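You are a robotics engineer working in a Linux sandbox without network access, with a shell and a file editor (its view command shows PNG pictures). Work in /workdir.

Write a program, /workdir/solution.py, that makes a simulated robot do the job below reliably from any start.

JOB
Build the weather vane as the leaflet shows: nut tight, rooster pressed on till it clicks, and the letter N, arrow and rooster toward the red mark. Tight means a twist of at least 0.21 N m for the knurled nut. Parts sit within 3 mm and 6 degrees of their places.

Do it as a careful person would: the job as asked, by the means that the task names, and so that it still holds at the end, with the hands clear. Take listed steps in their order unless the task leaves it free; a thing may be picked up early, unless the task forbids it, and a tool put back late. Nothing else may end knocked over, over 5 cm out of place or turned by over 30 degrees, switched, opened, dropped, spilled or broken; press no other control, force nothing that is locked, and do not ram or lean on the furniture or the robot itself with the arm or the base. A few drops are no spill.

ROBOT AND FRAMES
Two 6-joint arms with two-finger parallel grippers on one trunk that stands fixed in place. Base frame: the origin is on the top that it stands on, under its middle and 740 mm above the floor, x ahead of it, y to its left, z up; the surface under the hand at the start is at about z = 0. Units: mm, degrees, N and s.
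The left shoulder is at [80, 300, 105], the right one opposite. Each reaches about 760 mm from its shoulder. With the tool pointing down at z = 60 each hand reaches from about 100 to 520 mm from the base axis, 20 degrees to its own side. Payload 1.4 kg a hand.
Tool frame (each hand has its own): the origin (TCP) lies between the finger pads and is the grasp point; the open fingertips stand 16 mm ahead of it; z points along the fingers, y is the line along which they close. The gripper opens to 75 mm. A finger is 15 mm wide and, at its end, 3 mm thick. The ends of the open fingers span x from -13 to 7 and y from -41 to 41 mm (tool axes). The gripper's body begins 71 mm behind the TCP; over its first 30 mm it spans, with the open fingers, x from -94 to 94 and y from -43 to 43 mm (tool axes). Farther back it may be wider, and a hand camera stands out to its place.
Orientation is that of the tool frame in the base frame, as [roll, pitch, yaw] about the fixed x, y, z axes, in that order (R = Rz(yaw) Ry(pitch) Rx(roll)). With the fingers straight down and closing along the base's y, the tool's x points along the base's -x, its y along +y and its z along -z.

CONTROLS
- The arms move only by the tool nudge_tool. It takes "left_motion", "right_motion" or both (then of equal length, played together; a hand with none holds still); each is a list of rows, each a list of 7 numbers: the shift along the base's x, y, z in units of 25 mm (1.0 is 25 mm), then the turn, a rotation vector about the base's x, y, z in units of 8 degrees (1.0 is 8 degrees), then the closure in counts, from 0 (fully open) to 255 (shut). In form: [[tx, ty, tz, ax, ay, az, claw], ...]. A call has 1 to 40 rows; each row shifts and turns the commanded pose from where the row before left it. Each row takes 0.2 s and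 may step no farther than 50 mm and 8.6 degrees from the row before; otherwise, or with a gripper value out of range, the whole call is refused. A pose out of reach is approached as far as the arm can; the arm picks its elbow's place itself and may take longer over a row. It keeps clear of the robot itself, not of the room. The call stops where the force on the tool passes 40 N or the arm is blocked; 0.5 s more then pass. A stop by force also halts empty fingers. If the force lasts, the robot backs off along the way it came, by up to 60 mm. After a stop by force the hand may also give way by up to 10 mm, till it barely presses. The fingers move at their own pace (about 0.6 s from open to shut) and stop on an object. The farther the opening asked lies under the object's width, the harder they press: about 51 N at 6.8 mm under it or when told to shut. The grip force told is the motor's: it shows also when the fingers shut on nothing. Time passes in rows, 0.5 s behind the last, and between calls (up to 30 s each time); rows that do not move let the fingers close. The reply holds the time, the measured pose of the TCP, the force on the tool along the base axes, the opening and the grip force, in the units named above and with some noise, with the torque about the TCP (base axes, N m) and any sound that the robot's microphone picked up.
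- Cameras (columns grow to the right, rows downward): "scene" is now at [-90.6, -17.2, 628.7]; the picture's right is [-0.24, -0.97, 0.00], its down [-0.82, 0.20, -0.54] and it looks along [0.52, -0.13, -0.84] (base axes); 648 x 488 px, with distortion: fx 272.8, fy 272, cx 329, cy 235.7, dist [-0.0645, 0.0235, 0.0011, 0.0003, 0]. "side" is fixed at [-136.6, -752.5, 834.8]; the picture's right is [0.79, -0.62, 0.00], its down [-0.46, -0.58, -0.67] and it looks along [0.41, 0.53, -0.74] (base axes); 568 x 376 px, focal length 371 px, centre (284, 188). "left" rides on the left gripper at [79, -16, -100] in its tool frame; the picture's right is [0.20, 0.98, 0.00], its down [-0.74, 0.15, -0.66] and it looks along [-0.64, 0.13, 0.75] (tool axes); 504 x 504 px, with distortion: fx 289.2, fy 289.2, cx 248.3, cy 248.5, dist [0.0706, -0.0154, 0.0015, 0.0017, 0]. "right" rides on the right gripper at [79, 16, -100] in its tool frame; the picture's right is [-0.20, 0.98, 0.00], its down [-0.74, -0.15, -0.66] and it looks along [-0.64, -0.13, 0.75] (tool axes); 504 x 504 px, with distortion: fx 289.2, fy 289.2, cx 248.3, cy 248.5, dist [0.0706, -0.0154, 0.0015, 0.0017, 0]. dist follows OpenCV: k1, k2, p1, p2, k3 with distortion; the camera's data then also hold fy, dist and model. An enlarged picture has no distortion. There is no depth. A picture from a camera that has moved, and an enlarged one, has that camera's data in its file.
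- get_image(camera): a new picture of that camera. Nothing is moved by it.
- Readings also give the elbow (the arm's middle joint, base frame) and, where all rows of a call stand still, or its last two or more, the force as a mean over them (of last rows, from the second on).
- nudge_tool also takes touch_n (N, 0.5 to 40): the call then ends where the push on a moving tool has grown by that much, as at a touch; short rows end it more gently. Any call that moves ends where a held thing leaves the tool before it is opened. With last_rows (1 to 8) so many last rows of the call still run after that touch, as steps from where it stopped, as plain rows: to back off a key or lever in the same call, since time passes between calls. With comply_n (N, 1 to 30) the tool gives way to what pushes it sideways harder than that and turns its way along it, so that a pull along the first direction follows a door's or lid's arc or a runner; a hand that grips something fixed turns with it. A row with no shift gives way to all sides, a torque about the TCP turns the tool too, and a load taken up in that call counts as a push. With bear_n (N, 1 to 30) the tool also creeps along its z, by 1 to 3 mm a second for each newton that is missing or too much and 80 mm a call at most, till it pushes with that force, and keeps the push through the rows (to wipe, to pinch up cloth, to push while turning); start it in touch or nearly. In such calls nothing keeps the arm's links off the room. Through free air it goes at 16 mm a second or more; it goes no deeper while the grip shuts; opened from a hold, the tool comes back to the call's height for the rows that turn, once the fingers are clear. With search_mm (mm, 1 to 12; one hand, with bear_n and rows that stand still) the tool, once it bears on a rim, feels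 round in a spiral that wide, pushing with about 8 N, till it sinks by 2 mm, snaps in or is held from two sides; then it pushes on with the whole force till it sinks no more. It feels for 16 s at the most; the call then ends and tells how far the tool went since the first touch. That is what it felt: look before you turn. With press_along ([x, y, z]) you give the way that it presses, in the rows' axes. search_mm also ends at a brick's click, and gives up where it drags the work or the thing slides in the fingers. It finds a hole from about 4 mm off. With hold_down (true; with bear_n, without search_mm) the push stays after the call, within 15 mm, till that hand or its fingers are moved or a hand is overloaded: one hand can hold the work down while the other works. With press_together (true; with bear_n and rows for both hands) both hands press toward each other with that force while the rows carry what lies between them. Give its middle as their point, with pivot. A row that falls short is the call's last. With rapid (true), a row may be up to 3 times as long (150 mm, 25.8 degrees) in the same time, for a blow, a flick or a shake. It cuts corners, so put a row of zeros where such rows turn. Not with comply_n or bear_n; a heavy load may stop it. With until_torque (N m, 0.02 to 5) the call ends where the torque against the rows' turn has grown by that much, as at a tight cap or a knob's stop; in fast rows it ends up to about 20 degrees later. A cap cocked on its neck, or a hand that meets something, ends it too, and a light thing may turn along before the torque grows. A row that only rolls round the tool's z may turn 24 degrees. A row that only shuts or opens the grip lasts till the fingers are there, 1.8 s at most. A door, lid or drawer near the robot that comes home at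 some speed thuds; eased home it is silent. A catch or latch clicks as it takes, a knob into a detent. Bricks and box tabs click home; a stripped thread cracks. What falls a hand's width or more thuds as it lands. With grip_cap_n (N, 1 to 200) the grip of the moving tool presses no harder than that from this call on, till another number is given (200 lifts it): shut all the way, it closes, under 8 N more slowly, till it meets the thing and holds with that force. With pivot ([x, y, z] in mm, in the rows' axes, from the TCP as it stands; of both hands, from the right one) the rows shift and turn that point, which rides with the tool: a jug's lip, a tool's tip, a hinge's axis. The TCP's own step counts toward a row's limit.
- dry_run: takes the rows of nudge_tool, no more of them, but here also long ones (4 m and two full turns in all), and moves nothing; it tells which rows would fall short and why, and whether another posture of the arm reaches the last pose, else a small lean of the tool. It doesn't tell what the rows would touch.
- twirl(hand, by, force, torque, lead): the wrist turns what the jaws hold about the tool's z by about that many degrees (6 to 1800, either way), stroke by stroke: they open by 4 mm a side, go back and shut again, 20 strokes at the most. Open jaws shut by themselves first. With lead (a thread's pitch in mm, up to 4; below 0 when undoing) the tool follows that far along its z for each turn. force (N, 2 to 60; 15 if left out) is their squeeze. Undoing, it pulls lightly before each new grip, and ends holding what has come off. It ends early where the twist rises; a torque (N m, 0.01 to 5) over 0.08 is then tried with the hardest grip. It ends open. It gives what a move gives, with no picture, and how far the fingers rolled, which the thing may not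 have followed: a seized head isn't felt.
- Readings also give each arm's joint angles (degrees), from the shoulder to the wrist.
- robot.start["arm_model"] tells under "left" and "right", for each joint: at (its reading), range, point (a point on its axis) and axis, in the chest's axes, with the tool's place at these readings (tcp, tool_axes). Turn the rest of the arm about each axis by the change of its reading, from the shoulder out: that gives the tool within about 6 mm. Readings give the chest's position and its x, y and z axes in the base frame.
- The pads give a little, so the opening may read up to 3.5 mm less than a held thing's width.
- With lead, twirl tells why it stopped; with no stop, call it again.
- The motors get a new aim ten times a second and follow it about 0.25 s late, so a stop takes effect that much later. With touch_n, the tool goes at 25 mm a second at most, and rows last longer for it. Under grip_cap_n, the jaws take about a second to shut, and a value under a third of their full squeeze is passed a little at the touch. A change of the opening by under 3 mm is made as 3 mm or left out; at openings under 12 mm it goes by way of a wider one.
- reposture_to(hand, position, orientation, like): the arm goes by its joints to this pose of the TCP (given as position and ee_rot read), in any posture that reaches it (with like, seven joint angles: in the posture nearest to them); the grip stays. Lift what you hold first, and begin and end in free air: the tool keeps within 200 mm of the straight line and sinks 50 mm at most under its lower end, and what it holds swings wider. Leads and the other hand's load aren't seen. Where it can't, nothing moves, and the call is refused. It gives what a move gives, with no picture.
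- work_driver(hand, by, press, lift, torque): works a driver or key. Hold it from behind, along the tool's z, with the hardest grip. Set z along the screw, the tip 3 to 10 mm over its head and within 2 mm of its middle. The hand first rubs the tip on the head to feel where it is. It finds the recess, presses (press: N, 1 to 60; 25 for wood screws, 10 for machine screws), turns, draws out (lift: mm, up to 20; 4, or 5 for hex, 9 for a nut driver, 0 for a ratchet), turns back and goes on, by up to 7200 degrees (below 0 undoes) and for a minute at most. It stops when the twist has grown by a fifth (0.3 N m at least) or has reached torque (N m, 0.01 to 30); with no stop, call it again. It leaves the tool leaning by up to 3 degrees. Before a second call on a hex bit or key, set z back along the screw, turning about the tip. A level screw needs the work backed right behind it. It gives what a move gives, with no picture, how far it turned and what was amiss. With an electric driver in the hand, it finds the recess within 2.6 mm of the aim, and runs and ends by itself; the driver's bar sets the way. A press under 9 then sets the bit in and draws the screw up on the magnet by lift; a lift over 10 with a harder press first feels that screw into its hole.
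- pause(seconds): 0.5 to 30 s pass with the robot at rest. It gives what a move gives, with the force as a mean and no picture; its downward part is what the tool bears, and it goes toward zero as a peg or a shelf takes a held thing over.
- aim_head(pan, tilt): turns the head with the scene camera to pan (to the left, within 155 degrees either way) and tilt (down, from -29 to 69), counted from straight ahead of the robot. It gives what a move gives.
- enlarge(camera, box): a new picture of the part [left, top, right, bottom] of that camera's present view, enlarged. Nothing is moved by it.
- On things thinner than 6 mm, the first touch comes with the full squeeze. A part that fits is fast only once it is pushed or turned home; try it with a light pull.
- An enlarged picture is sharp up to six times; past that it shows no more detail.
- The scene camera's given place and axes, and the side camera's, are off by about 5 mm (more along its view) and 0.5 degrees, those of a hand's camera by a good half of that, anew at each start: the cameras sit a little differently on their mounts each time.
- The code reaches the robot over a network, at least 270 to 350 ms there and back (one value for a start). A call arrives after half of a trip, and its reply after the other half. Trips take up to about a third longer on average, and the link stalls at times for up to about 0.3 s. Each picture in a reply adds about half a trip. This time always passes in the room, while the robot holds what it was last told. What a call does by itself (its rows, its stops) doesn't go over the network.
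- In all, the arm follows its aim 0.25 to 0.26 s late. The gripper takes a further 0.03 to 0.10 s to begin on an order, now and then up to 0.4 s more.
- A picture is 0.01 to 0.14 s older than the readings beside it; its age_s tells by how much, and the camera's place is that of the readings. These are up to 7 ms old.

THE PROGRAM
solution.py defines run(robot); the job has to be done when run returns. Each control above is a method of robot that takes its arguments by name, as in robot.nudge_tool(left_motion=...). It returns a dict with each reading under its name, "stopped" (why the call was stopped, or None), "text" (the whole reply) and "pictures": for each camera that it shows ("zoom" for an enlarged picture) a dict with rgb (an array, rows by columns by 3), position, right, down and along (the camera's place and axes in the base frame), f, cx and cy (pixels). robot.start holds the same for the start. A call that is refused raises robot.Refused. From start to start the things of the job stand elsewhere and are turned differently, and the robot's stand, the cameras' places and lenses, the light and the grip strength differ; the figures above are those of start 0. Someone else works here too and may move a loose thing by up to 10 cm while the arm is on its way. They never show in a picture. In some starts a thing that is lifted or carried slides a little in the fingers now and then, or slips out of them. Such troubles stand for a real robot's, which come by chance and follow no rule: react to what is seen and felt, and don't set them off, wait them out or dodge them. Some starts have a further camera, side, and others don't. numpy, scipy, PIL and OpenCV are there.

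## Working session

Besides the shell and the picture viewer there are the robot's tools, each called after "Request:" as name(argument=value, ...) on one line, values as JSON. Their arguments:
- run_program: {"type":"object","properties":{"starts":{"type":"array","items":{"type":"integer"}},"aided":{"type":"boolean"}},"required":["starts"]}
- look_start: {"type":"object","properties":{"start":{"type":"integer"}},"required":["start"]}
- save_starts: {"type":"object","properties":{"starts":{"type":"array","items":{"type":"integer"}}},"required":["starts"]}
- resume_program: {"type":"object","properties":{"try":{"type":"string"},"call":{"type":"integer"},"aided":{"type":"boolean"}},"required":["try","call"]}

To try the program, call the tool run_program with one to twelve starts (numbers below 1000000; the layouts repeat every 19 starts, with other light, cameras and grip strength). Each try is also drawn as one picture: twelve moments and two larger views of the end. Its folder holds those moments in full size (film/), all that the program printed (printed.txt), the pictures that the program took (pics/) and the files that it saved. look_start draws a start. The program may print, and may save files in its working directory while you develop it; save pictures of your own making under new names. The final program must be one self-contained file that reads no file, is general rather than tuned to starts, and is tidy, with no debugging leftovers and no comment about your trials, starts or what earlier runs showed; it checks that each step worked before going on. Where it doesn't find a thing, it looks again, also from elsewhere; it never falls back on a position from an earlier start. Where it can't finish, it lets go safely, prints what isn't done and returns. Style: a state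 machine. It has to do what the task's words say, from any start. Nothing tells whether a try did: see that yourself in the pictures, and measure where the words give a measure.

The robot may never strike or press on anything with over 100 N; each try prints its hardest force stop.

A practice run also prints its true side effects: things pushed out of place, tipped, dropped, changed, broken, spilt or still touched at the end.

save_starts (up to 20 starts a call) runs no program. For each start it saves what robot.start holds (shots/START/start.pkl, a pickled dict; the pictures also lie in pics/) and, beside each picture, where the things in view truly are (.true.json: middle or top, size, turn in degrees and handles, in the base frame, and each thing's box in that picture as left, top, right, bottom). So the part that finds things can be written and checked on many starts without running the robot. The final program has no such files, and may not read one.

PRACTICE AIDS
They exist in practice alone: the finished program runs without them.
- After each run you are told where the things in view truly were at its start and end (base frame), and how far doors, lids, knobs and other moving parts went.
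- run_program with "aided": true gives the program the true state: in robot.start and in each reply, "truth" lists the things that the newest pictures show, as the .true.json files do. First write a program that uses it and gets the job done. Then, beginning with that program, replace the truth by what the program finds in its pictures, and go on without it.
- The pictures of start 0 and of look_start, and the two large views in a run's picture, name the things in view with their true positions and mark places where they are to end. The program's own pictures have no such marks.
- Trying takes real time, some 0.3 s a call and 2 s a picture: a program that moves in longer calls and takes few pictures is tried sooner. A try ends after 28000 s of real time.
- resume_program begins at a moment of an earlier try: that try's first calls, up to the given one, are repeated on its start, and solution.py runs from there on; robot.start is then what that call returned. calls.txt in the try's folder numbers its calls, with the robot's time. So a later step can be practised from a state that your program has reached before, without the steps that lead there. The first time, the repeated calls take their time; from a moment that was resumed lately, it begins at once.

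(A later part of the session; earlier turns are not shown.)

```bash
cd /workdir && cat src/s50_rig.py src/s55_grips.py src/s58_search.py
```

```text
# ---------------------------------------------------------------- moving and looking

PLAY = {"base": 0, "holder": (0.8, 0.8, 0, 0, 0, 0.4), "mast": (0.25, 0.25, 0.1, 0.6, 0.6, 1),
        "cross": (0.3, 0.3, 0.2, 0.8, 0.8, 1.5), "arrow": (0.3, 0.3, 0.2, 0.8, 0.8, 2)}
LOW_THINGS = 40  # travel stays above whatever may lie unseen on the table


def claw_for(gap):
    return int(np.clip(round(255 * (1 - gap / 75)), 0, 255))


def eased(poses, mm, degrees):
    """Poses along a densely given path, one to a row, beginning and ending slowly."""
    steps = np.array([difference(b, a) for a, b in zip(poses, poses[1:])])
    along = np.r_[0, np.cumsum(np.maximum(norm(steps[:, :3]) / mm, norm(steps[:, 3:]) / degrees) + 1e-9)]
    count = 1
    while (speeds := np.minimum(np.minimum(np.arange(count) + 1, count - np.arange(count)) / 3, 1)).sum() < along[-1]:
        count += 1
    places = np.interp(np.cumsum(speeds) / speeds.sum() * along[-1], along, np.arange(len(poses)))
    return [moved(poses[k], steps[k] * (place - k)) for place, k in zip(places, np.minimum(places.astype(int), len(steps) - 1))]


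class Rig:
    """The robot together with all that is believed about it and about the things around it."""

    def __init__(self, robot):
        self.robot, self.belief, self.things, self.snaps = robot, Belief(), {}, 0
        self.arms = {hand: Arm(self.belief, hand, robot.start) for hand in HANDS}
        self.cameras = {name: Camera(self.belief, name, robot.start["pictures"][name], self.arms.get(name))
                        for name in ("scene", *HANDS)}

    def other(self, arm):
        return self.arms[HANDS[arm.hand == "right"]]

    def note(self, reply):
        for arm in self.arms.values():
            arm.update(reply)
        self.snaps += "snap" in reply["text"]
        return reply

    def thing(self, name):
        return self.things.setdefault(name, Thing(self.belief, name))

    # Moves. Poses are true poses of the tool unless they are called readings.

    def play(self, arm, readings, **options):
        """Leads the arm's aim through these readings, one to a row; the reply of the last call is returned."""
        steps = [difference(b, a) for a, b in zip([arm.aim] + readings, readings)]
        rows = [[float(value) for value in (*step[:3] / 25, *step[3:] / 8, arm.claw)] for step in steps]
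        for first in range(0, len(rows), 40):
            reply = self.note(self.robot.nudge_tool(**{arm.hand + "_motion": rows[first:first + 40]}, **options))
            arm.aim = arm.read if reply["stopped"] else readings[:first + 40][-1]
            if reply["stopped"] and options:
                break
            if reply["stopped"]:
                raise Trouble(f"the {arm.hand} arm was stopped: {reply['stopped']}")
        return reply

    def push(self, arm, *poses, mm=15, degrees=5, **options):
        """Moves the aim straight from pose to pose, whether or not the soft arm can follow."""
        return self.play(arm, eased([arm.aim] + [arm.reading_for(where) for where in poses], mm, degrees), **options)

    def glide(self, arm, *poses, **options):
        """Moves a tool that is in free air straight from pose to pose, making up for what it trails its aim."""
        arm.aim = arm.read
        return self.push(arm, *poses, **options)

    def settle(self, arm, where, mm=0.6, tries=4):
        """Corrects for sag and friction until the tool rests at the pose."""
        for _ in range(tries):
            off = difference(arm.reading_for(where), arm.read)
            if norm(off[:3]) < mm and norm(off[3:]) < mm:
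                break
            self.glide(arm, where)

    def solids(self, *without):
        return [solid for thing in self.things.values() if thing not in without for solid in thing.solids()]

    def space(self, arm, gap=None, postures=()):
        """The room for this arm's travel, with what it holds; the other arm is going to take the postures."""
        load = as_balls(carry(arm.load.relative(), arm.load.shape.hull(10)), 3) if arm.load else np.zeros((0, 4))
        return Space(arm.hand, round(arm.gap if gap is None else gap), self.solids(arm.load),
                     [self.other(arm).true_joints(), *postures], load, LOW_THINGS)

    def travel(self, arm, where, gap=None, stop_short=False):
        """Takes the tool clear of everything to a pose, or only to the start of the last, straight stretch.

        The fingers take the new gap only after the hand has backed out into the open.
        """
        space, speed = self.space(arm, gap), (30, 6) if arm.load else (42, 8)
        out, before = self.space(arm).way_out(arm.pose(), space), space.way_out(where, space)
        ends = backward(arm.hand, np.array([out, before]))
        way = space.route(*ends, 22) or space.route(*ends, 12)
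        if way is None:
            raise Trouble(f"there is no clear way for the {arm.hand} arm")
        if norm(difference(out, arm.pose())) > 3:
            self.glide(arm, out, mm=20)
        corners, readings = [arm.joints] + [arm.joints_for(forward(arm.hand, joints)) for joints in way], []
        for a, b in zip(corners, corners[1:]):
            readings += eased([forward(arm.hand, joints) for joints in np.linspace(a, b, int(np.abs(b - a).max() / 3) + 2)], *speed)
        if not stop_short:
            readings += eased([readings[-1], arm.reading_for(where)], 20, 5)
        arm.aim, arm.claw = arm.read, arm.claw if gap is None else claw_for(gap)
        self.play(arm, readings)

    def grip(self, arm, gap, **options):
        arm.claw = claw_for(gap)
        return self.play(arm, [arm.aim], **options)

    # Looks.

    def picture(self, camera, points=None, margin=10):
        """A new picture, enlarged around the points if there are any."""
        if points is None:
            view = View(self.robot.get_image(camera=camera.name)["pictures"][camera.name])
        else:
            view = View(self.robot.enlarge(camera=camera.name, box=camera.box(points, margin))["pictures"]["zoom"])
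        if camera.arm:
            camera.arm.set_read(view.given @ inverse(camera.mount))
        else:
            camera.mount = view.given
        for arm in self.arms.values():
            if arm is camera.arm or arm.load:
                arm.refresh()
        return view

    def faces(self, without=None):
        """All that can hide a thing from a camera."""
        return np.vstack([arm.faces() for arm in self.arms.values() if arm is not without]
                         + [carry(thing.pose(), thing.shape.faces) for thing in self.things.values()
                            if thing is not without and thing.name not in ("can", "leaflet")])

    def match(self, camera, view, thing, doubt=0):
        """Lays a thing on a picture, allowing that it has moved by the doubt (mm and degrees, in its parent's axes)."""
        expected, covariance = self.belief.expect(lambda: inverse(camera.pose()) @ thing.pose())
        covariance += model_noise(expected)
        eye = inverse(camera.pose())
        root = np.kron(np.eye(2), (eye @ thing.parent.pose() if thing.parent else eye)[:3, :3]) * doubt
        match = Match(view, thing.shape, expected, covariance + root @ root.T, carry(eye, self.faces(thing)))
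        match.surprise = match.distance(covariance)
        return match

    def observe(self, camera, view, thing, doubt=None, least=0.55):
        """Learns a thing's pose from a picture, where it is expected or else within the doubt; tells whether it was seen."""
        match, moved_by = self.match(camera, view, thing), None
        if doubt is not None and match.count and (match.found < 0.8 or match.surprise > 3):
            wider = self.match(camera, view, thing, doubt)
            if wider.found > match.found + 0.07 or match.surprise > 3 and wider.found > match.found - 0.02:
                match, moved_by = wider, doubt
        if match.found < least or match.count < 25:
            return False
        if moved_by is not None:
            self.belief.loosen(thing.name, moved_by, thing.anchor[:3, :3].T)
        elif match.surprise > 3.5:
            self.belief.loosen((camera.name, "drift" if camera.arm else "mount"), Arm.DRIFT)
            self.unsettle(thing)
        self.belief.learn(lambda: inverse(camera.pose()) @ thing.pose(), match.pose, match.information, match.pull,
                          model_noise(match.pose))
        return True

    def unsettle(self, thing):
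        """A thing has been touched: it, and all that bears it, may have shifted within its play."""
        for bearer in thing.bearers():
            self.belief.loosen(bearer.name, PLAY.get(bearer.name, (0.3, 0.3, 0.2, 0.7, 0.7, 1)))

    def calibrate_camera(self, arm):
        """Finds how a hand's camera sits on its mount from the fingers in its picture."""
        camera, fingers = self.cameras[arm.hand], finger_shape(arm.gap)
        view = self.picture(camera, carry(arm.pose(), fingers.hull()), 12)
        match = Match(view, fingers, *self.belief.expect(lambda: inverse(camera.seat())), np.zeros((0, 3, 3)))
        if match.found > 0.5:
            self.belief.learn(lambda: inverse(camera.seat()), match.pose, match.information, match.pull,
                              np.diag(np.square([0.2, 0.6, 0.8, 0.5, 0.5, 0.3])))
        return match.found > 0.5


# ---------------------------------------------------------------- the leaflet's steps and how each part can be held

ANY_TURN = range(0, 360, 15)
QUARTERS = (0, 90, 180, 270)
MAST_TIP = 176
STANDOFF = shift(z=-50)


class Hold:
    """A grip on a part: the tool's pose in the part's frame, the part's width there, and how unwelcome the grip is."""

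    def __init__(self, name, centre, yaw, tilt, ahead, width, spare, cost):
        self.name, self.tool = name, tool_pose(centre, yaw, tilt) @ shift(z=-ahead)
        self.tilt, self.width, self.opening, self.cost = tilt, width, min(width + spare, 75), cost

    def fits(self):
        """Whether the open hand keeps clear of the part itself."""
        points = carry(inverse(self.tool), SHAPES[self.name].hull(4))
        balls = hand_balls("right", self.opening)
        return gaps(balls, as_balls(points, 0)).min() > 1.5

    @functools.lru_cache(None)
    def shortfall(self, height):
        """How far above its seat, at this height on the mast, the hand has to stop before its palm meets the tip."""
        balls = place_balls(self.tool[:3, 3] + height * UP, self.tool[:3, :3], BODY_BALLS)
        rises = np.arange(0, 200, 2)
        apart = SHAPES["mast"].solids[-1].distance(balls[:, :3] + rises[:, None, None] * UP) - balls[:, 3]
        return rises[np.argmax(apart.min(1) > 4)]


def holds(name, centres, yaws, tilts, aheads, width, spare=24, best=35, cost=0.0):
    """A family of holds; the first centre, the first depth and the best tilt are the most welcome."""
    return [Hold(name, centre, yaw, tilt, ahead, width, spare, cost + 0.1 * k + 0.15 * n + abs(tilt - best) / 80)
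            for k, centre in enumerate(centres) for yaw in yaws for tilt in tilts for n, ahead in enumerate(aheads)]


def heights(*zs, x=0.0):
    return [(x, 0, z) for z in zs]


class Part:
    """A step of the leaflet: the part goes to its seat on the host, which it first meets at the entry height above it."""

    def __init__(self, name, host, seat, entry, same, *families):
        self.name, self.host, self.seat, self.entry, self.same = name, host, seat, entry, same
        self.holds = [hold for family in families for hold in holds(name, *family)]


def on_mast(name, height, same, *families):
    return Part(name, "mast", shift(z=height), MAST_TIP - height, same, *families)


def on_cross(name, bearing, turn, edges, same=(0,)):
    """A letter is held by its faces or by its edges, which lie at these two places along it."""
    return Part(name, "cross", spin(bearing) @ shift(85.2, 0, 18) @ spin(turn - bearing), 13, same,
                (heights(22, 16), (0, 180), range(-20, 72, 4), (4, 9), 6, 24, 30),
                (heights(17, x=np.mean(edges)), (90, 270), range(-20, 72, 4), (6, 10), np.ptp(edges), 15, 33, 0.3))


TILTS = range(-30, 64, 4)
PARTS = {part.name: part for part in (
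    Part("mast", "base", shift(z=55.5), 32, QUARTERS, (heights(60, 45, 75, 90, 105), [0], range(24, 92, 6), [0], 12, 28, 55)),
    on_mast("sleeve", 5, ANY_TURN, (heights(16), [0], TILTS, [5], 28)),
    on_mast("large ball", 30, ANY_TURN, (heights(25), [0], TILTS, [3], 56)),
    on_mast("cross", 80, QUARTERS, (heights(18), [0], TILTS, [11], 24.8)),
    on_cross("S", 180, 0, (-14.9, 15)), on_cross("N", 0, 0, (-15, 15)),
    on_cross("W", 90, 90, (-20.2, 20.2), (0, 180)), on_cross("E", 270, 90, (-13.2, 14.8)),
    on_mast("small ball", 104, ANY_TURN, (heights(16), [0], TILTS, [5], 40)),
    on_mast("nut", 136, ANY_TURN, (heights(9), [0], TILTS, [12], 30.7, 24, 30)),
    on_mast("arrow", 150, (0,), (heights(39), (90, 270), TILTS, [9], 21.8, 24, 40),
            (heights(22), (0, 180), TILTS, [6], 21.7, 24, 30, 0.3)),
    Part("rooster", "arrow", shift(z=46), 12, (0,), (heights(40, 33, 47), (0, 180), range(22, 80, 4), (4, 9), 8, 24, 50)))}


# ---------------------------------------------------------------- choosing arm, hold and way

class Berth:
    """Where a part can be stood: a seat on a host (None is the table), met at the entry height, with its turns' costs."""

    def __init__(self, host, seat, entry, turns, final=False):
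        self.host, self.seat, self.entry, self.turns, self.final = host, seat, entry, turns, final

    def pose(self):
        return self.host.pose() @ self.seat if self.host else self.seat

    def shortfall(self, hold):
        return hold.shortfall(self.seat[2, 3]) if self.host and self.host.name == "mast" else 0


class End:
    """One end of a carry for one arm: for each hold, the ways (lists of tool poses) by which that end can be served."""

    def __init__(self, arm, space, holds, turns, ways, costs, spare=None):
        self.space, self.holds, self.turns, self.spare, self.known = space, holds, list(turns), spare, {}
        self.joints, room = backward(arm.hand, ways), arm.room(ways).min(-1)
        twisted = np.square(self.joints[..., 4:] / 100).sum(-1).max(-1)
        self.costs = np.where(room > 3.5, costs + 2 * np.maximum(1 - room / 18, 0) ** 2 + 0.5 * twisted, np.inf)
        self.bounds = self.costs.min(1)

    def best(self, k):
        """The least cost for a hold, now with clearance, and the turn that has it."""
        if k not in self.known:
            hold, best = self.holds[k], (np.inf, None)
            for n in np.argsort(self.costs[k]):
                if self.costs[k, n] < best[0] - 0.05 and hold.fits:
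                    gap = hold.opening if self.spare is None else min(hold.width + self.spare, 75)
                    clear = self.space.clearance(self.joints[k, n], gap, 4).min()
                    if clear > 3 and (cost := self.costs[k, n] + 2 * max(1 - clear / 20, 0) ** 2) < best[0]:
                        best = cost, self.turns[n]
            self.known[k] = best
        return self.known[k]


def pick_end(arm, space, part, where, entry):
    grips = np.array([where @ spin(side) for side in part.same]) @ np.array([hold.tool for hold in part.holds])[:, None]
    ways = np.stack([grips @ STANDOFF, grips @ shift(z=-22), grips, shift(z=entry + 10) @ grips], 2)
    return End(arm, space, part.holds, part.same, ways, 0)


def place_end(arm, space, part, berth):
    goals = np.array([berth.pose() @ spin(turn) for turn in berth.turns]) @ np.array([hold.tool for hold in part.holds])[:, None]
    shortfalls = np.array([[berth.shortfall(hold)] for hold in part.holds])
    low, high = goals.copy(), shift(z=berth.entry + 10) @ goals
    low[..., 2, 3] += shortfalls
    ways = np.stack([high, (low + high) / 2, low, low @ shift(z=-35)], 2)
    return End(arm, space, part.holds, berth.turns, ways, shortfalls / 25 + list(berth.turns.values()), 12)


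class Leg:
    """One carry: which arm takes the part, with which hold, from which side, to which berth and at which turn there."""

    def __init__(self, cost=np.inf, arm=None, hold=None, side=0, berth=None, turn=0):
        self.cost, self.arm, self.hold, self.side, self.berth, self.turn = cost, arm, hold, side, berth, turn


def best_leg(picks, places, berth, limit=np.inf):
    """The cheapest carry between two ends, each given for both arms; its cost is infinite if none is under the limit."""
    best = Leg()
    options = [(pick.bounds[k] + places[arm].bounds[k] + hold.cost, arm.hand, k, arm, hold)
               for arm, pick in picks.items() for k, hold in enumerate(pick.holds)]
    for bound, _, k, arm, hold in sorted(options):
        if bound >= min(best.cost, limit):
            break
        first, side = picks[arm].best(k)
        if first + places[arm].bounds[k] + hold.cost < min(best.cost, limit):
            second, turn = places[arm].best(k)
            if first + second + hold.cost < min(best.cost, limit):
                best = Leg(first + second + hold.cost, arm, hold, side, berth, turn)
    return best


def resting_places(rig, part):
    """Berths at which a part can be set down, to be taken up in another way."""
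    if part.name in LETTER_OUTLINES:
        return [Berth(rig.things["holder"], SLOTS["mast"] @ spin(turn), 13, {0: 0}) for turn in ANY_TURN]
    if part.name in SLOTS:
        return [Berth(rig.things["holder"], SLOTS[part.name], part.entry, {turn: 0}) for turn in (0, 180)]
    thing, found = rig.things[part.name], []
    solids, points = rig.solids(thing) + STAND, thing.shape.hull(15)
    turns = [0] if thing.shape.round else range(0, 360 // len(part.same), 30)
    for spot, turn in itertools.product(grid(range(220, 520, 50), range(-500, 501, 50), 0), turns):
        seat = pose(rz(turn), spot)
        if (clear := min(solid.distance(carry(seat, points)).min() for solid in solids)) > 25:
            found.append((min(clear, 70), Berth(None, seat, 0, dict.fromkeys(part.same, 0))))
    found.sort(key=lambda entry: norm(entry[1].seat[:3, 3] - rig.things["base"].pose()[:3, 3]) / 8 - entry[0])
    return [berth for _, berth in found[:80]]


def plan_leg(rig, part, goal, detour=2.0):
    """The next carry for a part: straight to the goal, or to a resting place where that is easier by the detour."""
    thing = rig.things[part.name]
    spaces = {arm: Space(arm.hand, 75, rig.solids(thing)) for arm in rig.arms.values()}

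    def picks(where, entry):
        return {arm: pick_end(arm, space, part, where, entry) for arm, space in spaces.items()}

    def places(berth):
        return {arm: place_end(arm, space, part, berth) for arm, space in spaces.items()}

    source, target = picks(thing.pose(), thing.entry), places(goal)
    best = best_leg(source, target, goal)
    least = best.cost - detour
    floor = min(end.bounds.min() for end in target.values())
    for berth in resting_places(rig, part) if least > floor + 0.5 else ():
        first = best_leg(source, places(berth), berth, least - floor)
        if first.arm and (second := best_leg(picks(berth.pose(), berth.entry), target, goal, least - first.cost)).arm:
            best, least = first, first.cost + second.cost - 0.1
    return best


# ---------------------------------------------------------------- finding things

IN_SLOT = (0.6, 0.6, 0.5, 1.5, 1.5, 2)
OBSTACLES = ("can", "leaflet", "stand")


def park(rig, arm, swing=40):
    """Folds the arm up high at its own side."""
    options = np.array([(-SIDE[arm.hand] * (swing + more), -25, 92, 70, 0, 0) for more in (0, 15, -15, 30, -30)], float)
    joints = options[np.argmax(np.minimum(rig.space(arm).clearance(options), 38))]
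    if np.abs(arm.true_joints() - joints).max() > 8:
        rig.travel(arm, forward(arm.hand, joints))


def look(rig, camera, doubts, around=None, margin=8, least=0.55):
    """One enlarged picture of some things, each with its doubt; returns those that were seen."""
    view = rig.picture(camera, np.vstack([thing.points() for thing in doubts]) if around is None else around, margin)
    return [thing for thing, doubt in doubts.items() if rig.observe(camera, view, thing, doubt, least)]


def scan(rig, camera, names):
    """Searches one wide picture for things that stand on the table; each find is checked in an enlarged picture."""
    view, eye = rig.picture(camera), camera.pose()
    maps = colour_maps(view, eye, uncovered(view, eye, rig.faces()))
    for name in names:
        for score, where in candidates(view, eye, maps * uncovered(view, eye, rig.faces()), PATTERNS[name]):
            if score < (0.7 if name in OBSTACLES else 0.55):
                break
            thing = rig.thing(name)
            thing.put(None, where, ON_TABLE)
            if name in OBSTACLES or look(rig, camera, {thing: None}, margin=25, least=0.5):
                break
            del rig.things[name]
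        if name == "holder" and name in rig.things:
            for part, slot in SLOTS.items():
                rig.thing(part).put(thing, slot, IN_SLOT, PARTS[part].entry)


def head_views(rig):
    """Turns the head this way and that, with the arms folded at several places so that nothing stays behind them."""
    for swing in (40, 5, 85):
        for arm in rig.arms.values():
            park(rig, arm, swing)
        for pan in (-15, -60, 35):
            rig.note(rig.robot.aim_head(pan=pan, tilt=58))
            yield rig.cameras["scene"]


def survey(rig):
    for count, camera in enumerate(head_views(rig)):
        scan(rig, camera, [name for name in PATTERNS if name not in rig.things])
        missing = [name for name in PATTERNS if name not in rig.things]
        if not missing or count >= 2 and set(missing) <= set(OBSTACLES):
            break
```

```bash
cd /workdir && cat src/s60_skills.py src/s65_turn.py dev/harness.py dev/sim.py dev/lib.py last.sh solution.py | head -420
```

```text
# ---------------------------------------------------------------- skills

SLID = np.array([2.5, 0.5, 2.5, 1.5, 4, 1.5])  # how far a thing may slide between the fingers, in the tool's axes
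NUDGED = np.array([4, 4, 0.5, 1, 1, 4])


def facing(camera, point, yaw, tilt, distance):
    """The tool pose at which the hand's camera has a point in good view."""
    where = tool_pose((0, 0, 0), yaw, tilt)
    return shift(*point - carry(where @ camera.seat(), unit((0, -0.3, 1)) * distance)) @ where


def bearing_of(vector):
    return np.arctan2(vector[1], vector[0]) / DEG


def viewpoint(rig, arm, points, options, costs, postures=()):
    """Among options (yaw, tilt, distance), the cheapest free tool pose from which the points can be seen, or None."""
    camera = rig.cameras[arm.hand]
    poses = np.array([facing(camera, points.mean(0), *option) for option in options])
    joints = backward(arm.hand, poses)
    space, faces = rig.space(arm, postures), rig.faces(arm)
    best, least = None, np.inf
    for k in np.argsort(costs, kind="stable"):
        if costs[k] < least and joint_room(arm.hand, joints[k]) > 7 and space.clearance(joints[k])[0] > 35:
            eye = inverse(poses[k] @ camera.seat())
            cost = costs[k] + 4 * hidden(carry(eye, points), carry(eye, faces), 25).mean()
            if cost < least:
                best, least = poses[k], cost
    return best


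def calibrate(rig, arm):
    """Learns an arm's errors by looking at the base from several sides."""
    base, seen = rig.things["base"], 0
    for wish in ((0, 15, 260), (-55, 15, 230), (0, 45, 220), (55, 15, 230), (0, -10, 230)):
        changes = grid((0, -20, 20, -45, 45), (0, -12, 12, -25, 25, 40), (0, 50, 110, 180))
        ahead = bearing_of(base.pose()[:3, 3] - SHOULDER[arm.hand])
        where = viewpoint(rig, arm, carry(base.pose(), circle(40, 20)), changes + wish + (ahead, 0, 0), norm(changes / (20, 12, 50)))
        if where is not None:
            rig.travel(arm, where)
            if not arm.calibrated:
                arm.calibrated = rig.calibrate_camera(arm)
            seen += len(look(rig, rig.cameras[arm.hand], {base: None}, margin=15 if seen else 50))
    if seen < 2:
        raise Trouble(f"the {arm.hand} hand's camera did not find the base")


def pick(rig, thing, leg):
    arm, hold = leg.arm, leg.hold
    camera = rig.cameras[arm.hand]
    thing.pass_to(thing.parent, spin(leg.side))
    arm.claw = claw_for(hold.opening)
    rig.travel(arm, thing.pose() @ hold.tool @ STANDOFF)
    near = [other for other in rig.things.values() if other is not thing and thing.parent and thing.parent in (other, other.parent)]
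    for back in (22, 0):
        if thing not in look(rig, camera, {**dict.fromkeys(near, None), thing: NUDGED}, carry(thing.pose(), thing.shape.hull()), 15):
            raise Trouble(f"the {thing.name} is not where it was")
        rig.glide(arm, thing.pose() @ hold.tool @ shift(z=-back), mm=12)
    rig.settle(arm, thing.pose() @ hold.tool, 1.2)
    rig.grip(arm, 0)
    if abs(arm.gap - hold.width + 1.5) > 3.5:
        raise Trouble(f"the fingers missed the {thing.name}")
    thing.pass_to(arm)
    arm.load = thing
    rig.belief.loosen(thing.name, (0.5, 1.5, 0.5, 1, 1, 1), thing.anchor[:3, :3].T)
    rig.glide(arm, shift(z=thing.entry + 18) @ arm.pose(), mm=10)


def goal_of(leg, rise):
    """The tool's pose when the held part is this far above its seat."""
    return leg.berth.pose() @ spin(leg.turn) @ shift(z=rise) @ inverse(leg.arm.load.relative())


def bearers(thing):
    """The thing and all that it rests on, from below."""
    return bearers(thing.parent) + [thing] if thing else []


def watch(rig, arm, points, poses):
    """Sends the other hand to where its camera sees the points across this hand's line of sight, clear of these poses."""
    watcher = rig.other(arm)
    along = bearing_of(points.mean(0) - rig.cameras[arm.hand].pose()[:3, 3])
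    options = grid(range(-180, 180, 15), (20, 32, 44, 55, 65), (170, 220, 280, 350, 430))
    costs = 2.5 * np.cos((options[:, 0] - along) * DEG) ** 2 + np.abs(options[:, 1] - 48) / 40 + options[:, 2] / 200
    watcher.claw = 0
    where = viewpoint(rig, watcher, points, options, costs, backward(arm.hand, np.array(poses)))
    if where is None:
        return rig.cameras["scene"]
    rig.travel(watcher, where)
    return rig.cameras[watcher.hand]


def line_up(rig, leg):
    arm, thing, berth = leg.arm, leg.arm.load, leg.berth
    rig.travel(arm, goal_of(leg, berth.entry + 14))
    mouth = carry(berth.pose(), circle(12, berth.entry if berth.host.name == "mast" else 0) + np.arange(-2, 6)[:, None] * UP * 3)
    low = goal_of(leg, berth.shortfall(leg.hold))
    cameras = watch(rig, arm, mouth, [low, low @ STANDOFF]), rig.cameras[arm.hand]
    doubts = {**dict.fromkeys(bearers(berth.host)[-2:], None), thing: SLID}
    for _ in range(4):
        for camera in cameras:
            look(rig, camera, doubts, np.vstack([mouth - 30 * UP, mouth + 45 * UP]), 25)
        off = difference(goal_of(leg, berth.entry + 5), arm.pose())
        if norm(off[:2]) < 0.9 and abs(off[2]) < 2.5 and norm(off[3:]) < 1.2:
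            break
        rig.settle(arm, goal_of(leg, berth.entry + 5))
    return cameras


def let_go(rig, leg):
    arm, thing = leg.arm, leg.arm.load
    rig.grip(arm, leg.hold.width + 12)
    thing.put(leg.berth.host, leg.berth.seat @ spin(leg.turn), (0.5, 0.5, 0.7, 1.2, 1.2, 2.5), leg.berth.entry)
    arm.load = None
    rig.glide(arm, arm.pose() @ shift(z=-40))
def about(frame, angles, tool):
    """The tool's poses as it turns, with a frame, about that frame's upright axis."""
    return np.array([frame @ spin(angle) for angle in angles]) @ tool


@functools.lru_cache
def prods(way):
    """Tool poses, in the arrow's frame, at which the shut fingertips touch one of its fins to turn it this way (1 or -1)."""
    solids = SHAPES["arrow"].solids + [solid.at(shift(z=46)) for solid in SHAPES["rooster"].solids]
    balls, found = hand_balls("right", 0), []
    for x, slant, tilt in grid((-88, 102), range(-90, 91, 30), (25, 35, 45, 57, 70)):
        tool = tool_pose((x, 0, 21), 90 * way * np.sign(x) + slant, tilt) @ shift(z=-14)
        tools = about(np.eye(4), -way * np.arange(0, 12, 0.2), tool)
        centres = place_balls(tools[:, :3, 3], tools[:, :3, :3], balls)[..., :3]
        apart = np.min([solid.distance(centres) for solid in solids], 0) - balls[:, 3]
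        touch = np.argmax(apart.min(1) > 0)
        if touch and apart[touch, balls[:, 2] < -40].min() > 6:
            found.append(tools[touch])
    return np.array(found)


def plan_swing(rig, angle):
    """The arm and the tool poses of the push that turns the arrow farthest toward this angle."""
    arrow, way = rig.things["arrow"], np.sign(angle)
    turning = [thing for thing in rig.things.values() if arrow in bearers(thing)]
    angles = np.r_[-12 * way, -6 * way, np.linspace(0, angle, int(abs(angle) / 6) + 2)]
    where, still = arrow.pose(), rig.solids(*turning)
    rooms = [still + [solid.at(where @ spin(turn) @ inverse(where)) for thing in turning for solid in thing.solids()]
             for turn in angles[2:]]
    poses = about(where, angles, prods(way)[:, None])
    best, most = (None, None), 0
    for arm in rig.arms.values():
        slack = np.minimum.accumulate(arm.room(poses), 1)[:, 2:]
        bounds = np.where(slack > 4, np.abs(angles[2:]) + np.minimum(slack, 20), 0)
        for k in np.argsort(-bounds.max(1)):
            if bounds[k].max() <= most:
                break
            joints, clear = backward(arm.hand, poses[k]), np.inf
            for n in np.flatnonzero(bounds[k]):
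                clear = min(clear, Space(arm.hand, 0, still).clearance(joints[n + 2])[0],
                            3 * Space(arm.hand, 0, rooms[n]).clearance(joints[n])[0])
                if clear < 12:
                    break
                if n and (worth := bounds[k, n] - max(30 - clear, 0)) > most:
                    best, most = (arm, poses[k, :n + 3]), worth
    return best


def swing(rig, wanted, slack):
    """Turns the arrow on its pin until its heading on the base is the wanted one."""
    arrow, base = rig.things["arrow"], rig.things["base"]
    for _ in range(10):
        off = wrap(wanted - heading(inverse(base.pose()) @ arrow.pose()))
        if abs(off) < slack:
            return
        arm, poses = plan_swing(rig, off)
        if arm is None:
            arm, poses = plan_swing(rig, off - 360 * np.sign(off))
        if arm is None:
            raise Trouble("no hand reaches the arrow")
        park(rig, rig.other(arm))
        arm.claw = 255
        rig.travel(arm, poses[0])
        rig.glide(arm, *poses[1:], mm=6, degrees=3.5)
        turned = heading(inverse(arrow.pose()) @ arm.pose() @ inverse(poses[2]) @ arrow.pose())
        arrow.put(arrow.parent, arrow.relative() @ spin(turned), (0.5, 0.5, 0.3, 1, 1, 6), arrow.entry)
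        rig.glide(arm, about(arrow.pose(), [-10 * np.sign(turned)], inverse(arrow.pose()) @ arm.pose())[0], mm=10)
        for camera in (rig.cameras[arm.hand], rig.cameras["scene"]):
            look(rig, camera, {arrow: np.array([0, 0, 0, 0, 0, 15])})
"""Logging, overlays and checkpoints for practice runs."""
from sim import *
import lib,sys,os,re
class Proxy:
    def __init__(s,robot,n=0): s.r=robot;s.n=n;s.start=robot.start;s.Refused=robot.Refused;s.last=None;s.verbose=False;s.truth={}
    def __getattr__(s,name):
        def call(**kw):
            r=getattr(s.r,name)(**kw);s.n+=1
            for t in r.get('truth') or []: s.truth[TN.get(t['name'],t['name'])]=t
            if name=='nudge_tool':
                s.last=r;h='left' if 'left_motion' in kw else 'right';rows=np.array(kw[h+'_motion']);opt={k:v for k,v in kw.items() if 'motion' not in k}
                extra=r['text'].split('\n')
                extra=' | '.join(l for l in extra if not l.startswith(('left_','right_','t:','chest','head')) and 'joints allow' not in l)
                LOG('#%d t%.1f %s n%d d%s c%d %s -> p%s F%s M%s gap%.1f/%.0f %s'%(s.n,r['t'],h[0],len(rows),np.round(rows[:,:6].sum(0)*[25,25,25,8,8,8],1),rows[-1,6],opt or '',r[h+'_position'],r.get(h+'_mean force') or r[h+'_contact_force'],r[h+'_torque'],r[h+'_finger_gap'],r[h+'_finger_force'],extra))
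            return r
        return call
def LOG(*a):
    with open('log.txt','a') as f: print(re.sub(' +',' ',' '.join(map(str,a))),file=f)
def overlay(view,shape,where,faces,col,im,k=1):
    e=Edges(view,shape,where,faces,1500)
    for u in e.pixels:
        u=(u+0.5)*k-0.5;cv2.circle(im,(int(u[0]*16),int(u[1]*16)),7,col,-1,cv2.LINE_AA,4)
_M=lib.Match.__init__
CUR={'robot':None}
def _match(self,view,shape,expected,covariance,faces,*a,**k):
    t0=time.process_time();_M(self,view,shape,expected,covariance,faces,*a,**k)
    if CUR['robot'] is None: return
    name=next((n for n,s in SHAPES.items() if s is shape),'other');n=CUR['robot'].n
    if not hasattr(view,'im'): view.im=(255*(view.rgb[...,::-1]/255.)**0.75).astype(np.uint8)
    overlay(view,shape,self.pose,faces,(0,255,0) if self.found>0.55 else (0,0,255),view.im)
    os.makedirs('ov',exist_ok=True);cv2.imwrite('ov/%04d.jpg'%n,view.im,[1,90])
    if self.count:
        os.makedirs('m',exist_ok=True)
        if not os.path.exists('m/%04d.png'%n): cv2.imwrite('m/%04d.png'%n,view.rgb[...,::-1])
        near=faces[(faces[...,2].min(1)<expected[2,3]+150)].astype(np.float32)
        pickle.dump(dict(focal=view.focal,centre=view.centre,name=name,expected=expected,covariance=covariance,faces=near,pose=self.pose,found=self.found),open('m/%04d_%s.pkl'%(n,name),'wb'))
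    if self.count: LOG('   @%d %-10s found %.2f n%d off%s sd%s cpu%.1f'%(n,name,self.found,self.count,np.round(difference(self.pose,expected),1),np.round(np.sqrt(np.diag(covariance)),1),time.process_time()-t0))
lib.Match.__init__=_match
def begin(robot,n=0):
    p=CUR['robot']=Proxy(robot,n);return p
def checkpoint(rig,tag,**more):
    r=rig.robot;rig.robot=None
    pickle.dump((rig,r.n,more),open('ck_%s.pkl'%tag.replace(' ','_'),'wb'));rig.robot=r;LOG('== checkpoint',tag,'call',r.n);print('ck',tag,r.n,end='; ')
def restore(robot,path):
    rig,n,more=pickle.load(open(path,'rb'));rig.robot=begin(robot,n)
    for t in rig.things.values():
        t.shape=SHAPES[t.name]
        if not hasattr(t,'entry'): t.entry=PART[t.name].entry if t.parent else 0
    for a in rig.arms.values():
        if not hasattr(a,'aim'): a.aim=a.read
    return rig,more
def which_start():
    return int(os.path.basename(os.getcwd()).split('start')[1].split('_')[0])

def load_match(f):
    d=pickle.load(open(f,'rb'));rgb=cv2.imread(f[:f.rindex('/')+5]+'.png')[...,::-1]
    d['view']=View(dict(right=(1,0,0),down=(0,1,0),along=(0,0,1),position=(0,0,0),f=d['focal'][0],fy=d['focal'][1],cx=d['centre'][0]+.5,cy=d['centre'][1]+.5,rgb=rgb));d['file']=f
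    return d

"""Offline stand-in: a rig with true things and parked arms."""
from devrob import *
import time
PART=PARTS
BASES={0:(340,-102,-85),1:(332,-150,-85),2:(392,2,-95),3:(416,-146,-40),4:(392,-298,-90),5:(348,-250,-90),6:(388,-194,-90),7:(380,202,-90),8:(396,-102,-90),9:(396,-98,-90),10:(388,-102,-90),11:(332,-142,-90),12:(396,50,-90),13:(384,-90,-90),14:(396,-10,-90),15:(396,2,-90),16:(384,2,-90),17:(380,-102,-90),18:(388,-190,-90)}
def true_pose(n,t):
    F=pose(rz(t['yaw']),[*t['centre'][:2],t['foot_top_z'][0]])
    return F@{'mast':shift(z=32),'rooster':shift(8.5,0,12),'arrow':shift(-6.7),'can':shift(x=70),'leaflet':shift(y=-90),**{k:shift(z=13) for k in 'SNWE'}}.get(n,np.eye(4))
def add(rig,n,F,parent=None,spread=ON_TABLE):
    t=rig.things[n]=Thing(rig.belief,n);t.put(parent,F,spread,0 if parent is None else PART[n].entry);return t
def from_truth(rig,s):
    T=truth0(s)
    for n,t in T.items():
        if n not in SLOTS: add(rig,n,true_pose(n,t))
    for n in SLOTS: add(rig,n,SLOTS[n],rig.things['holder'],(.5,.5,.4,1.2,1.2,1.5))
    b=BASES[s%19];add(rig,'base',pose(rz(b[2]),(b[0],b[1],0)))
class R0: pass
def offline(s):
    r=R0();r.start=pickle.load(open(f'/workdir/shots/{s}/start.pkl','rb'));rig=Rig(r);from_truth(rig,s)
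    for h,a in rig.arms.items(): a.set_read(forward(h,[-SIDE[h]*45,-25,92,70,0,0]))
    return rig
def goal_berth(rig,p):
    turns={t:(t!=0)*0.7+abs(wrap(t))/90 for t in ANY_TURN} if p.name in('arrow','rooster') else dict.fromkeys(p.same,0)
    return Berth(rig.things[p.host],p.seat,p.entry,turns,True)
if __name__=='__main__':
    import sys
    for s in map(int,sys.argv[1:]) if sys.argv[1:] else range(19):
        rig=offline(s);o=[];t0=time.time()
        for p in PARTS.values():
            th=rig.things[p.name];t=p.name[:3]+':'
            for n in range(3):
                pl=plan_leg(rig,p,goal_berth(rig,p))
                if not pl.arm: t+='NONE';break
                t+='%s%d/%.1f%s'%(pl.arm.hand[0].upper()+('e' if p.host=='cross' and pl.hold.width>9 else ''),pl.hold.tilt,pl.cost-pl.berth.shortfall(pl.hold)/25,'@%d'%pl.turn if p.name in('arrow','rooster') and pl.turn else '')
                th.put(pl.berth.host,pl.berth.seat@spin(pl.turn),ON_TABLE,pl.berth.entry)
                if pl.berth.final: break
                t+='>'
            o.append(t);th.put(rig.things[p.host],p.seat,ON_TABLE)
        print(s,' '.join(o),'%.1fs'%(time.time()-t0),flush=True)
import glob,os
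for _f in sorted(glob.glob('/workdir/src/s*.py')):
    exec(compile(open(_f).read(),_f,'exec'),globals())
np.set_printoptions(precision=2,suppress=True,linewidth=200)
#!/bin/bash
# usage: last.sh [run dir]  -- key lines of the newest run's log
R=${1:-$(ls -d /workdir/runs/* | tail -1)}
grep -E 'PLAN|rise|SEAT|thud|click|sound|crack|stopped|short' $R/log.txt | cut -c1-250
grep '^ @' $R/log.txt | grep -vE 'n0 ' | sed 's/large ball/Lball/;s/small ball/Sball/' | awk '{if($1!=p){printf "| %s ",$1;p=$1}; printf "%s %s ", $2,$4} END {print ""}' | fold -w 230
import sys;sys.path.insert(0,'/workdir/dev')
from harness import *
def run(robot):
    rig=Rig(begin(robot));t0=time.time()
    for arm in rig.arms.values():
        rig.glide(arm,tool_pose(arm.pose()[:3,3]+(0,0,20)),tool_pose(arm.pose()[:3,3]*(1,1,0)+(-20,0,270),0,35))
    survey(rig)
    T=truth0(which_start());o=''
    for n in PATTERNS:
        if n not in rig.things: o+=' %s:MISSING'%n;continue
        if n in T:
            d=difference(rig.things[n].pose(),true_pose(n,T[n]));a=0 if SHAPES[n].round else wrap(d[5],{'cross':90,'stand':180}.get(n,360))
            o+=' %s:%d/%d'%(n[:3],norm(d[:2]),a)
    print(o,'base',rig.things['base'].pose()[:2,3].round(),round(heading(rig.things['base'].pose())),BASES[which_start()%19],'real %d'%(time.time()-t0))
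    checkpoint(rig,'survey')
```

```bash
cd /workdir && cat runs/014_start9/solution.py; echo ------; ls runs | tail -30 | tr '\n' ' '; echo; cat runs/018_start9/solution.py | head -60; echo -----; cat dev/devrob.py | head -40
```

```text
import sys;sys.path.insert(0,'/workdir/dev')
from harness import *
def run(robot):
    rig,more=restore(robot,'/workdir/runs/012_start9/ck_lined_nut.pkl')
    leg=more['leg'];arm=leg.arm;nut=rig.things['nut'];mast=rig.things['mast'];cams=[rig.cameras['left'],rig.cameras['right']]
    def see():
        rig.belief.loosen('nut',(.5,.5,2,1,1,0) if nut.parent is mast else (1,1,1,1,1,1));rig.belief.loosen('mast',(.2,.2,0,.5,.5,0))
        for c in cams[:1]: look(rig,c,{mast:STILL,rig.things['small ball']:NUDGED,nut:SLID},carry(mast.pose(),circle(25,140)),30)
        rel=inverse(mast.pose())@nut.pose();LOG('NUT',rel[:3,3],lean(rel));return rel[2,3]
    for rise in (30,16,8):
        rig.push(arm,goal_of(leg,rise),mm=6);LOG('rise',rise,difference(arm.pose(),goal_of(leg,rise)))
    z=see()
    tool=inverse(nut.relative())
    turns=np.arange(-100,101,5)+leg.turn
    def at(t,z,tool): return mast.pose()@shift(z=z)@spin(t)@tool
    P=np.array([at(t,137,leg.hold.tool) for t in turns]);P2=np.array([at(t,148,leg.hold.tool) for t in turns])
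    clear=Space('right',44,rig.solids(nut,mast,rig.things['small ball']),[rig.arms['left'].true_joints()]).clearance(backward('right',P))
    ok=(np.minimum(arm.room(P),arm.room(P2))>4)&(clear>8);
    lo,hi=turns[ok].min(),turns[ok].max();LOG('range',lo,hi)
    rig.push(arm,*[at(t,z-2.5,tool) for t in np.linspace(leg.turn,lo,16)],degrees=7)
    z=see();nut.put(mast,shift(z=z),(.3,.3,1,1,1,1),40);arm.load=None;tool=leg.hold.tool
    for k in range(30):
        rig.grip(arm,44)
        rig.glide(arm,*[at(t,z,tool) for t in np.linspace(lo,hi,16)],degrees=8,mm=30)
        rig.grip(arm,0,grip_cap_n=30)
        r=rig.push(arm,*[at(t,z-0.8*(hi-t)/(hi-lo),tool) for t in np.linspace(hi,lo,16)],degrees=7,until_torque=0.15)
        LOG('STROKE',k,r['stopped'],difference(arm.pose(),at(lo,z-0.8,tool)))
        z-=0.36
        if k%6==0 or r['stopped']: z=see()
        if r['stopped'] and z<137: break
    rig.grip(arm,44)
    rig.glide(arm,*[at(t,z,tool) for t in np.linspace(heading(inverse(mast.pose())@arm.pose()@inverse(tool)),hi,16)],degrees=8,mm=30)
    rig.settle(arm,at(hi,z,tool))
    rig.grip(arm,0,grip_cap_n=200)
    checkpoint(rig,'tight',leg=leg,lo=lo,hi=hi,z=z)
    for t in np.arange(hi-3,hi-75,-3):
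        rig.play(arm,[arm.reading_for(at(t,z,tool))]*3)
        LOG('TURN',t,difference(arm.pose(),at(t,z,tool)),arm.torque,arm.force,arm.gap)
    see()
------
002_start7 003_start7 004_start7 005_start10 005_start15 006_start15 007_start9 008_start9 009_start9 010_start9 011_start9 012_start9 013_start9 014_start9 015_start9 016_start9 017_start9 018_start9 019_start9 020_start19 020_start20 020_start21 020_start22 
import sys;sys.path.insert(0,'/workdir/dev')
from harness import *
def run(robot):
    rig,more=restore(robot,'/workdir/runs/017_start9/ck_in_rooster.pkl');T=rig.things
    leg=more['leg'];arm=leg.arm;th=T['rooster']
    q0=backward(arm.hand,arm.aim);g=give(arm.hand,q0,th.relative()[:3,3]);r0=arm.read
    F=0
    for Fn in range(3,37,3):
        r=rig.play(arm,[forward(arm.hand,q0+g*f) for f in (F+1,F+2,Fn,Fn,Fn)]);F=Fn
        LOG('F',F,difference(arm.read,r0),backward(arm.hand,arm.aim)-arm.joints)
        if 'click' in r['text']: break
    for c in (rig.cameras['left'],): look(rig,c,{th:SLID,T['arrow']:NUDGED},carry(th.pose(),circle(30,0)),20)
    rig.play(arm,[forward(arm.hand,q0+g*f) for f in np.linspace(F,0,8)])
    LOG('F',0,difference(arm.read,r0))
    let_go(rig,leg)
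    for c in (rig.cameras['left'],rig.cameras['right']): look(rig,c,{th:SLID,T['arrow']:NUDGED},carry(th.pose(),circle(30,0)),20)
    LOG('SEAT',difference(inverse(T['arrow'].pose())@th.pose(),PART['rooster'].seat))
    checkpoint(rig,'clicked')
-----
from lib import *
import pickle,json
class Dev:
    """Exploration helper (uses truth)."""
    def __init__(s,robot):
        s.r=robot;s.last=robot.start;s.claw={'left':0,'right':0};s.log=[];s.truth={};s.note(robot.start)
        s.cam=dict(robot.start.get('pictures',{}));s.extra=[];s.load={h:np.zeros((0,4)) for h in HANDS};s.skip=set()
        s.mount={h:inverse(s.pose(h))@campose(s.cam[h]) for h in HANDS if h in s.cam}
    def note(s,r):
        for t in r.get('truth') or []: s.truth[t['name']]=t
        if 'left_position' in r: s.last=r
        return r
    def pose(s,h):
        a=s.last[h+'_ee_rot'];return pose(rz(a[2])@ry(a[1])@rx(a[0]),s.last[h+'_position'])
    def q(s,h): return backward(h,s.pose(h))
    def solids(s):
        o=list(s.extra)
        for n,t in s.truth.items():
            if n in s.skip: continue
            F=pose(rz(t['yaw']),t['centre'])
            if 'leaflet' in n: o.append(Solid(F@pose(rx(-36)),420,20,330))
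            elif 'can' in n: o+=[Solid(F@shift(x=70),260,150,302),Solid(F,459,40,302)]
            else: o.append(Solid(F,*t['size']))
        return o
    def space(s,h):
        return Space(h,s.last[h+'_finger_gap'],s.solids(),s.q(HANDS[h=='right']),s.load[h])
    def rows(s,h,Ms,**kw):
        cur=s.pose(h);rows=[]
        for M in Ms:
            d=difference(M,cur);rows.append([float(x) for x in np.r_[d[:3]/25,d[3:]/8]]+[s.claw[h]]);cur=M
        for i in range(0,len(rows),40):
            s.note(s.r.nudge_tool(**{h+'_motion':rows[i:i+40]},**kw))
            if s.last['stopped']: print('STOP',s.last['stopped']);break
        return s.last
    def line(s,h,M,mm=25,deg=6,**kw):
        c=s.pose(h);d=difference(M,c)
        n=int(max(1,np.ceil(norm(d[:3])/mm),np.ceil(norm(d[3:])/deg)))
        return s.rows(h,[moved(c,d*k/n) for k in range(1,n+1)],**kw)
    def go(s,h,M,margin=25):
        g=backward(h,M) if M.ndim==2 else M
```

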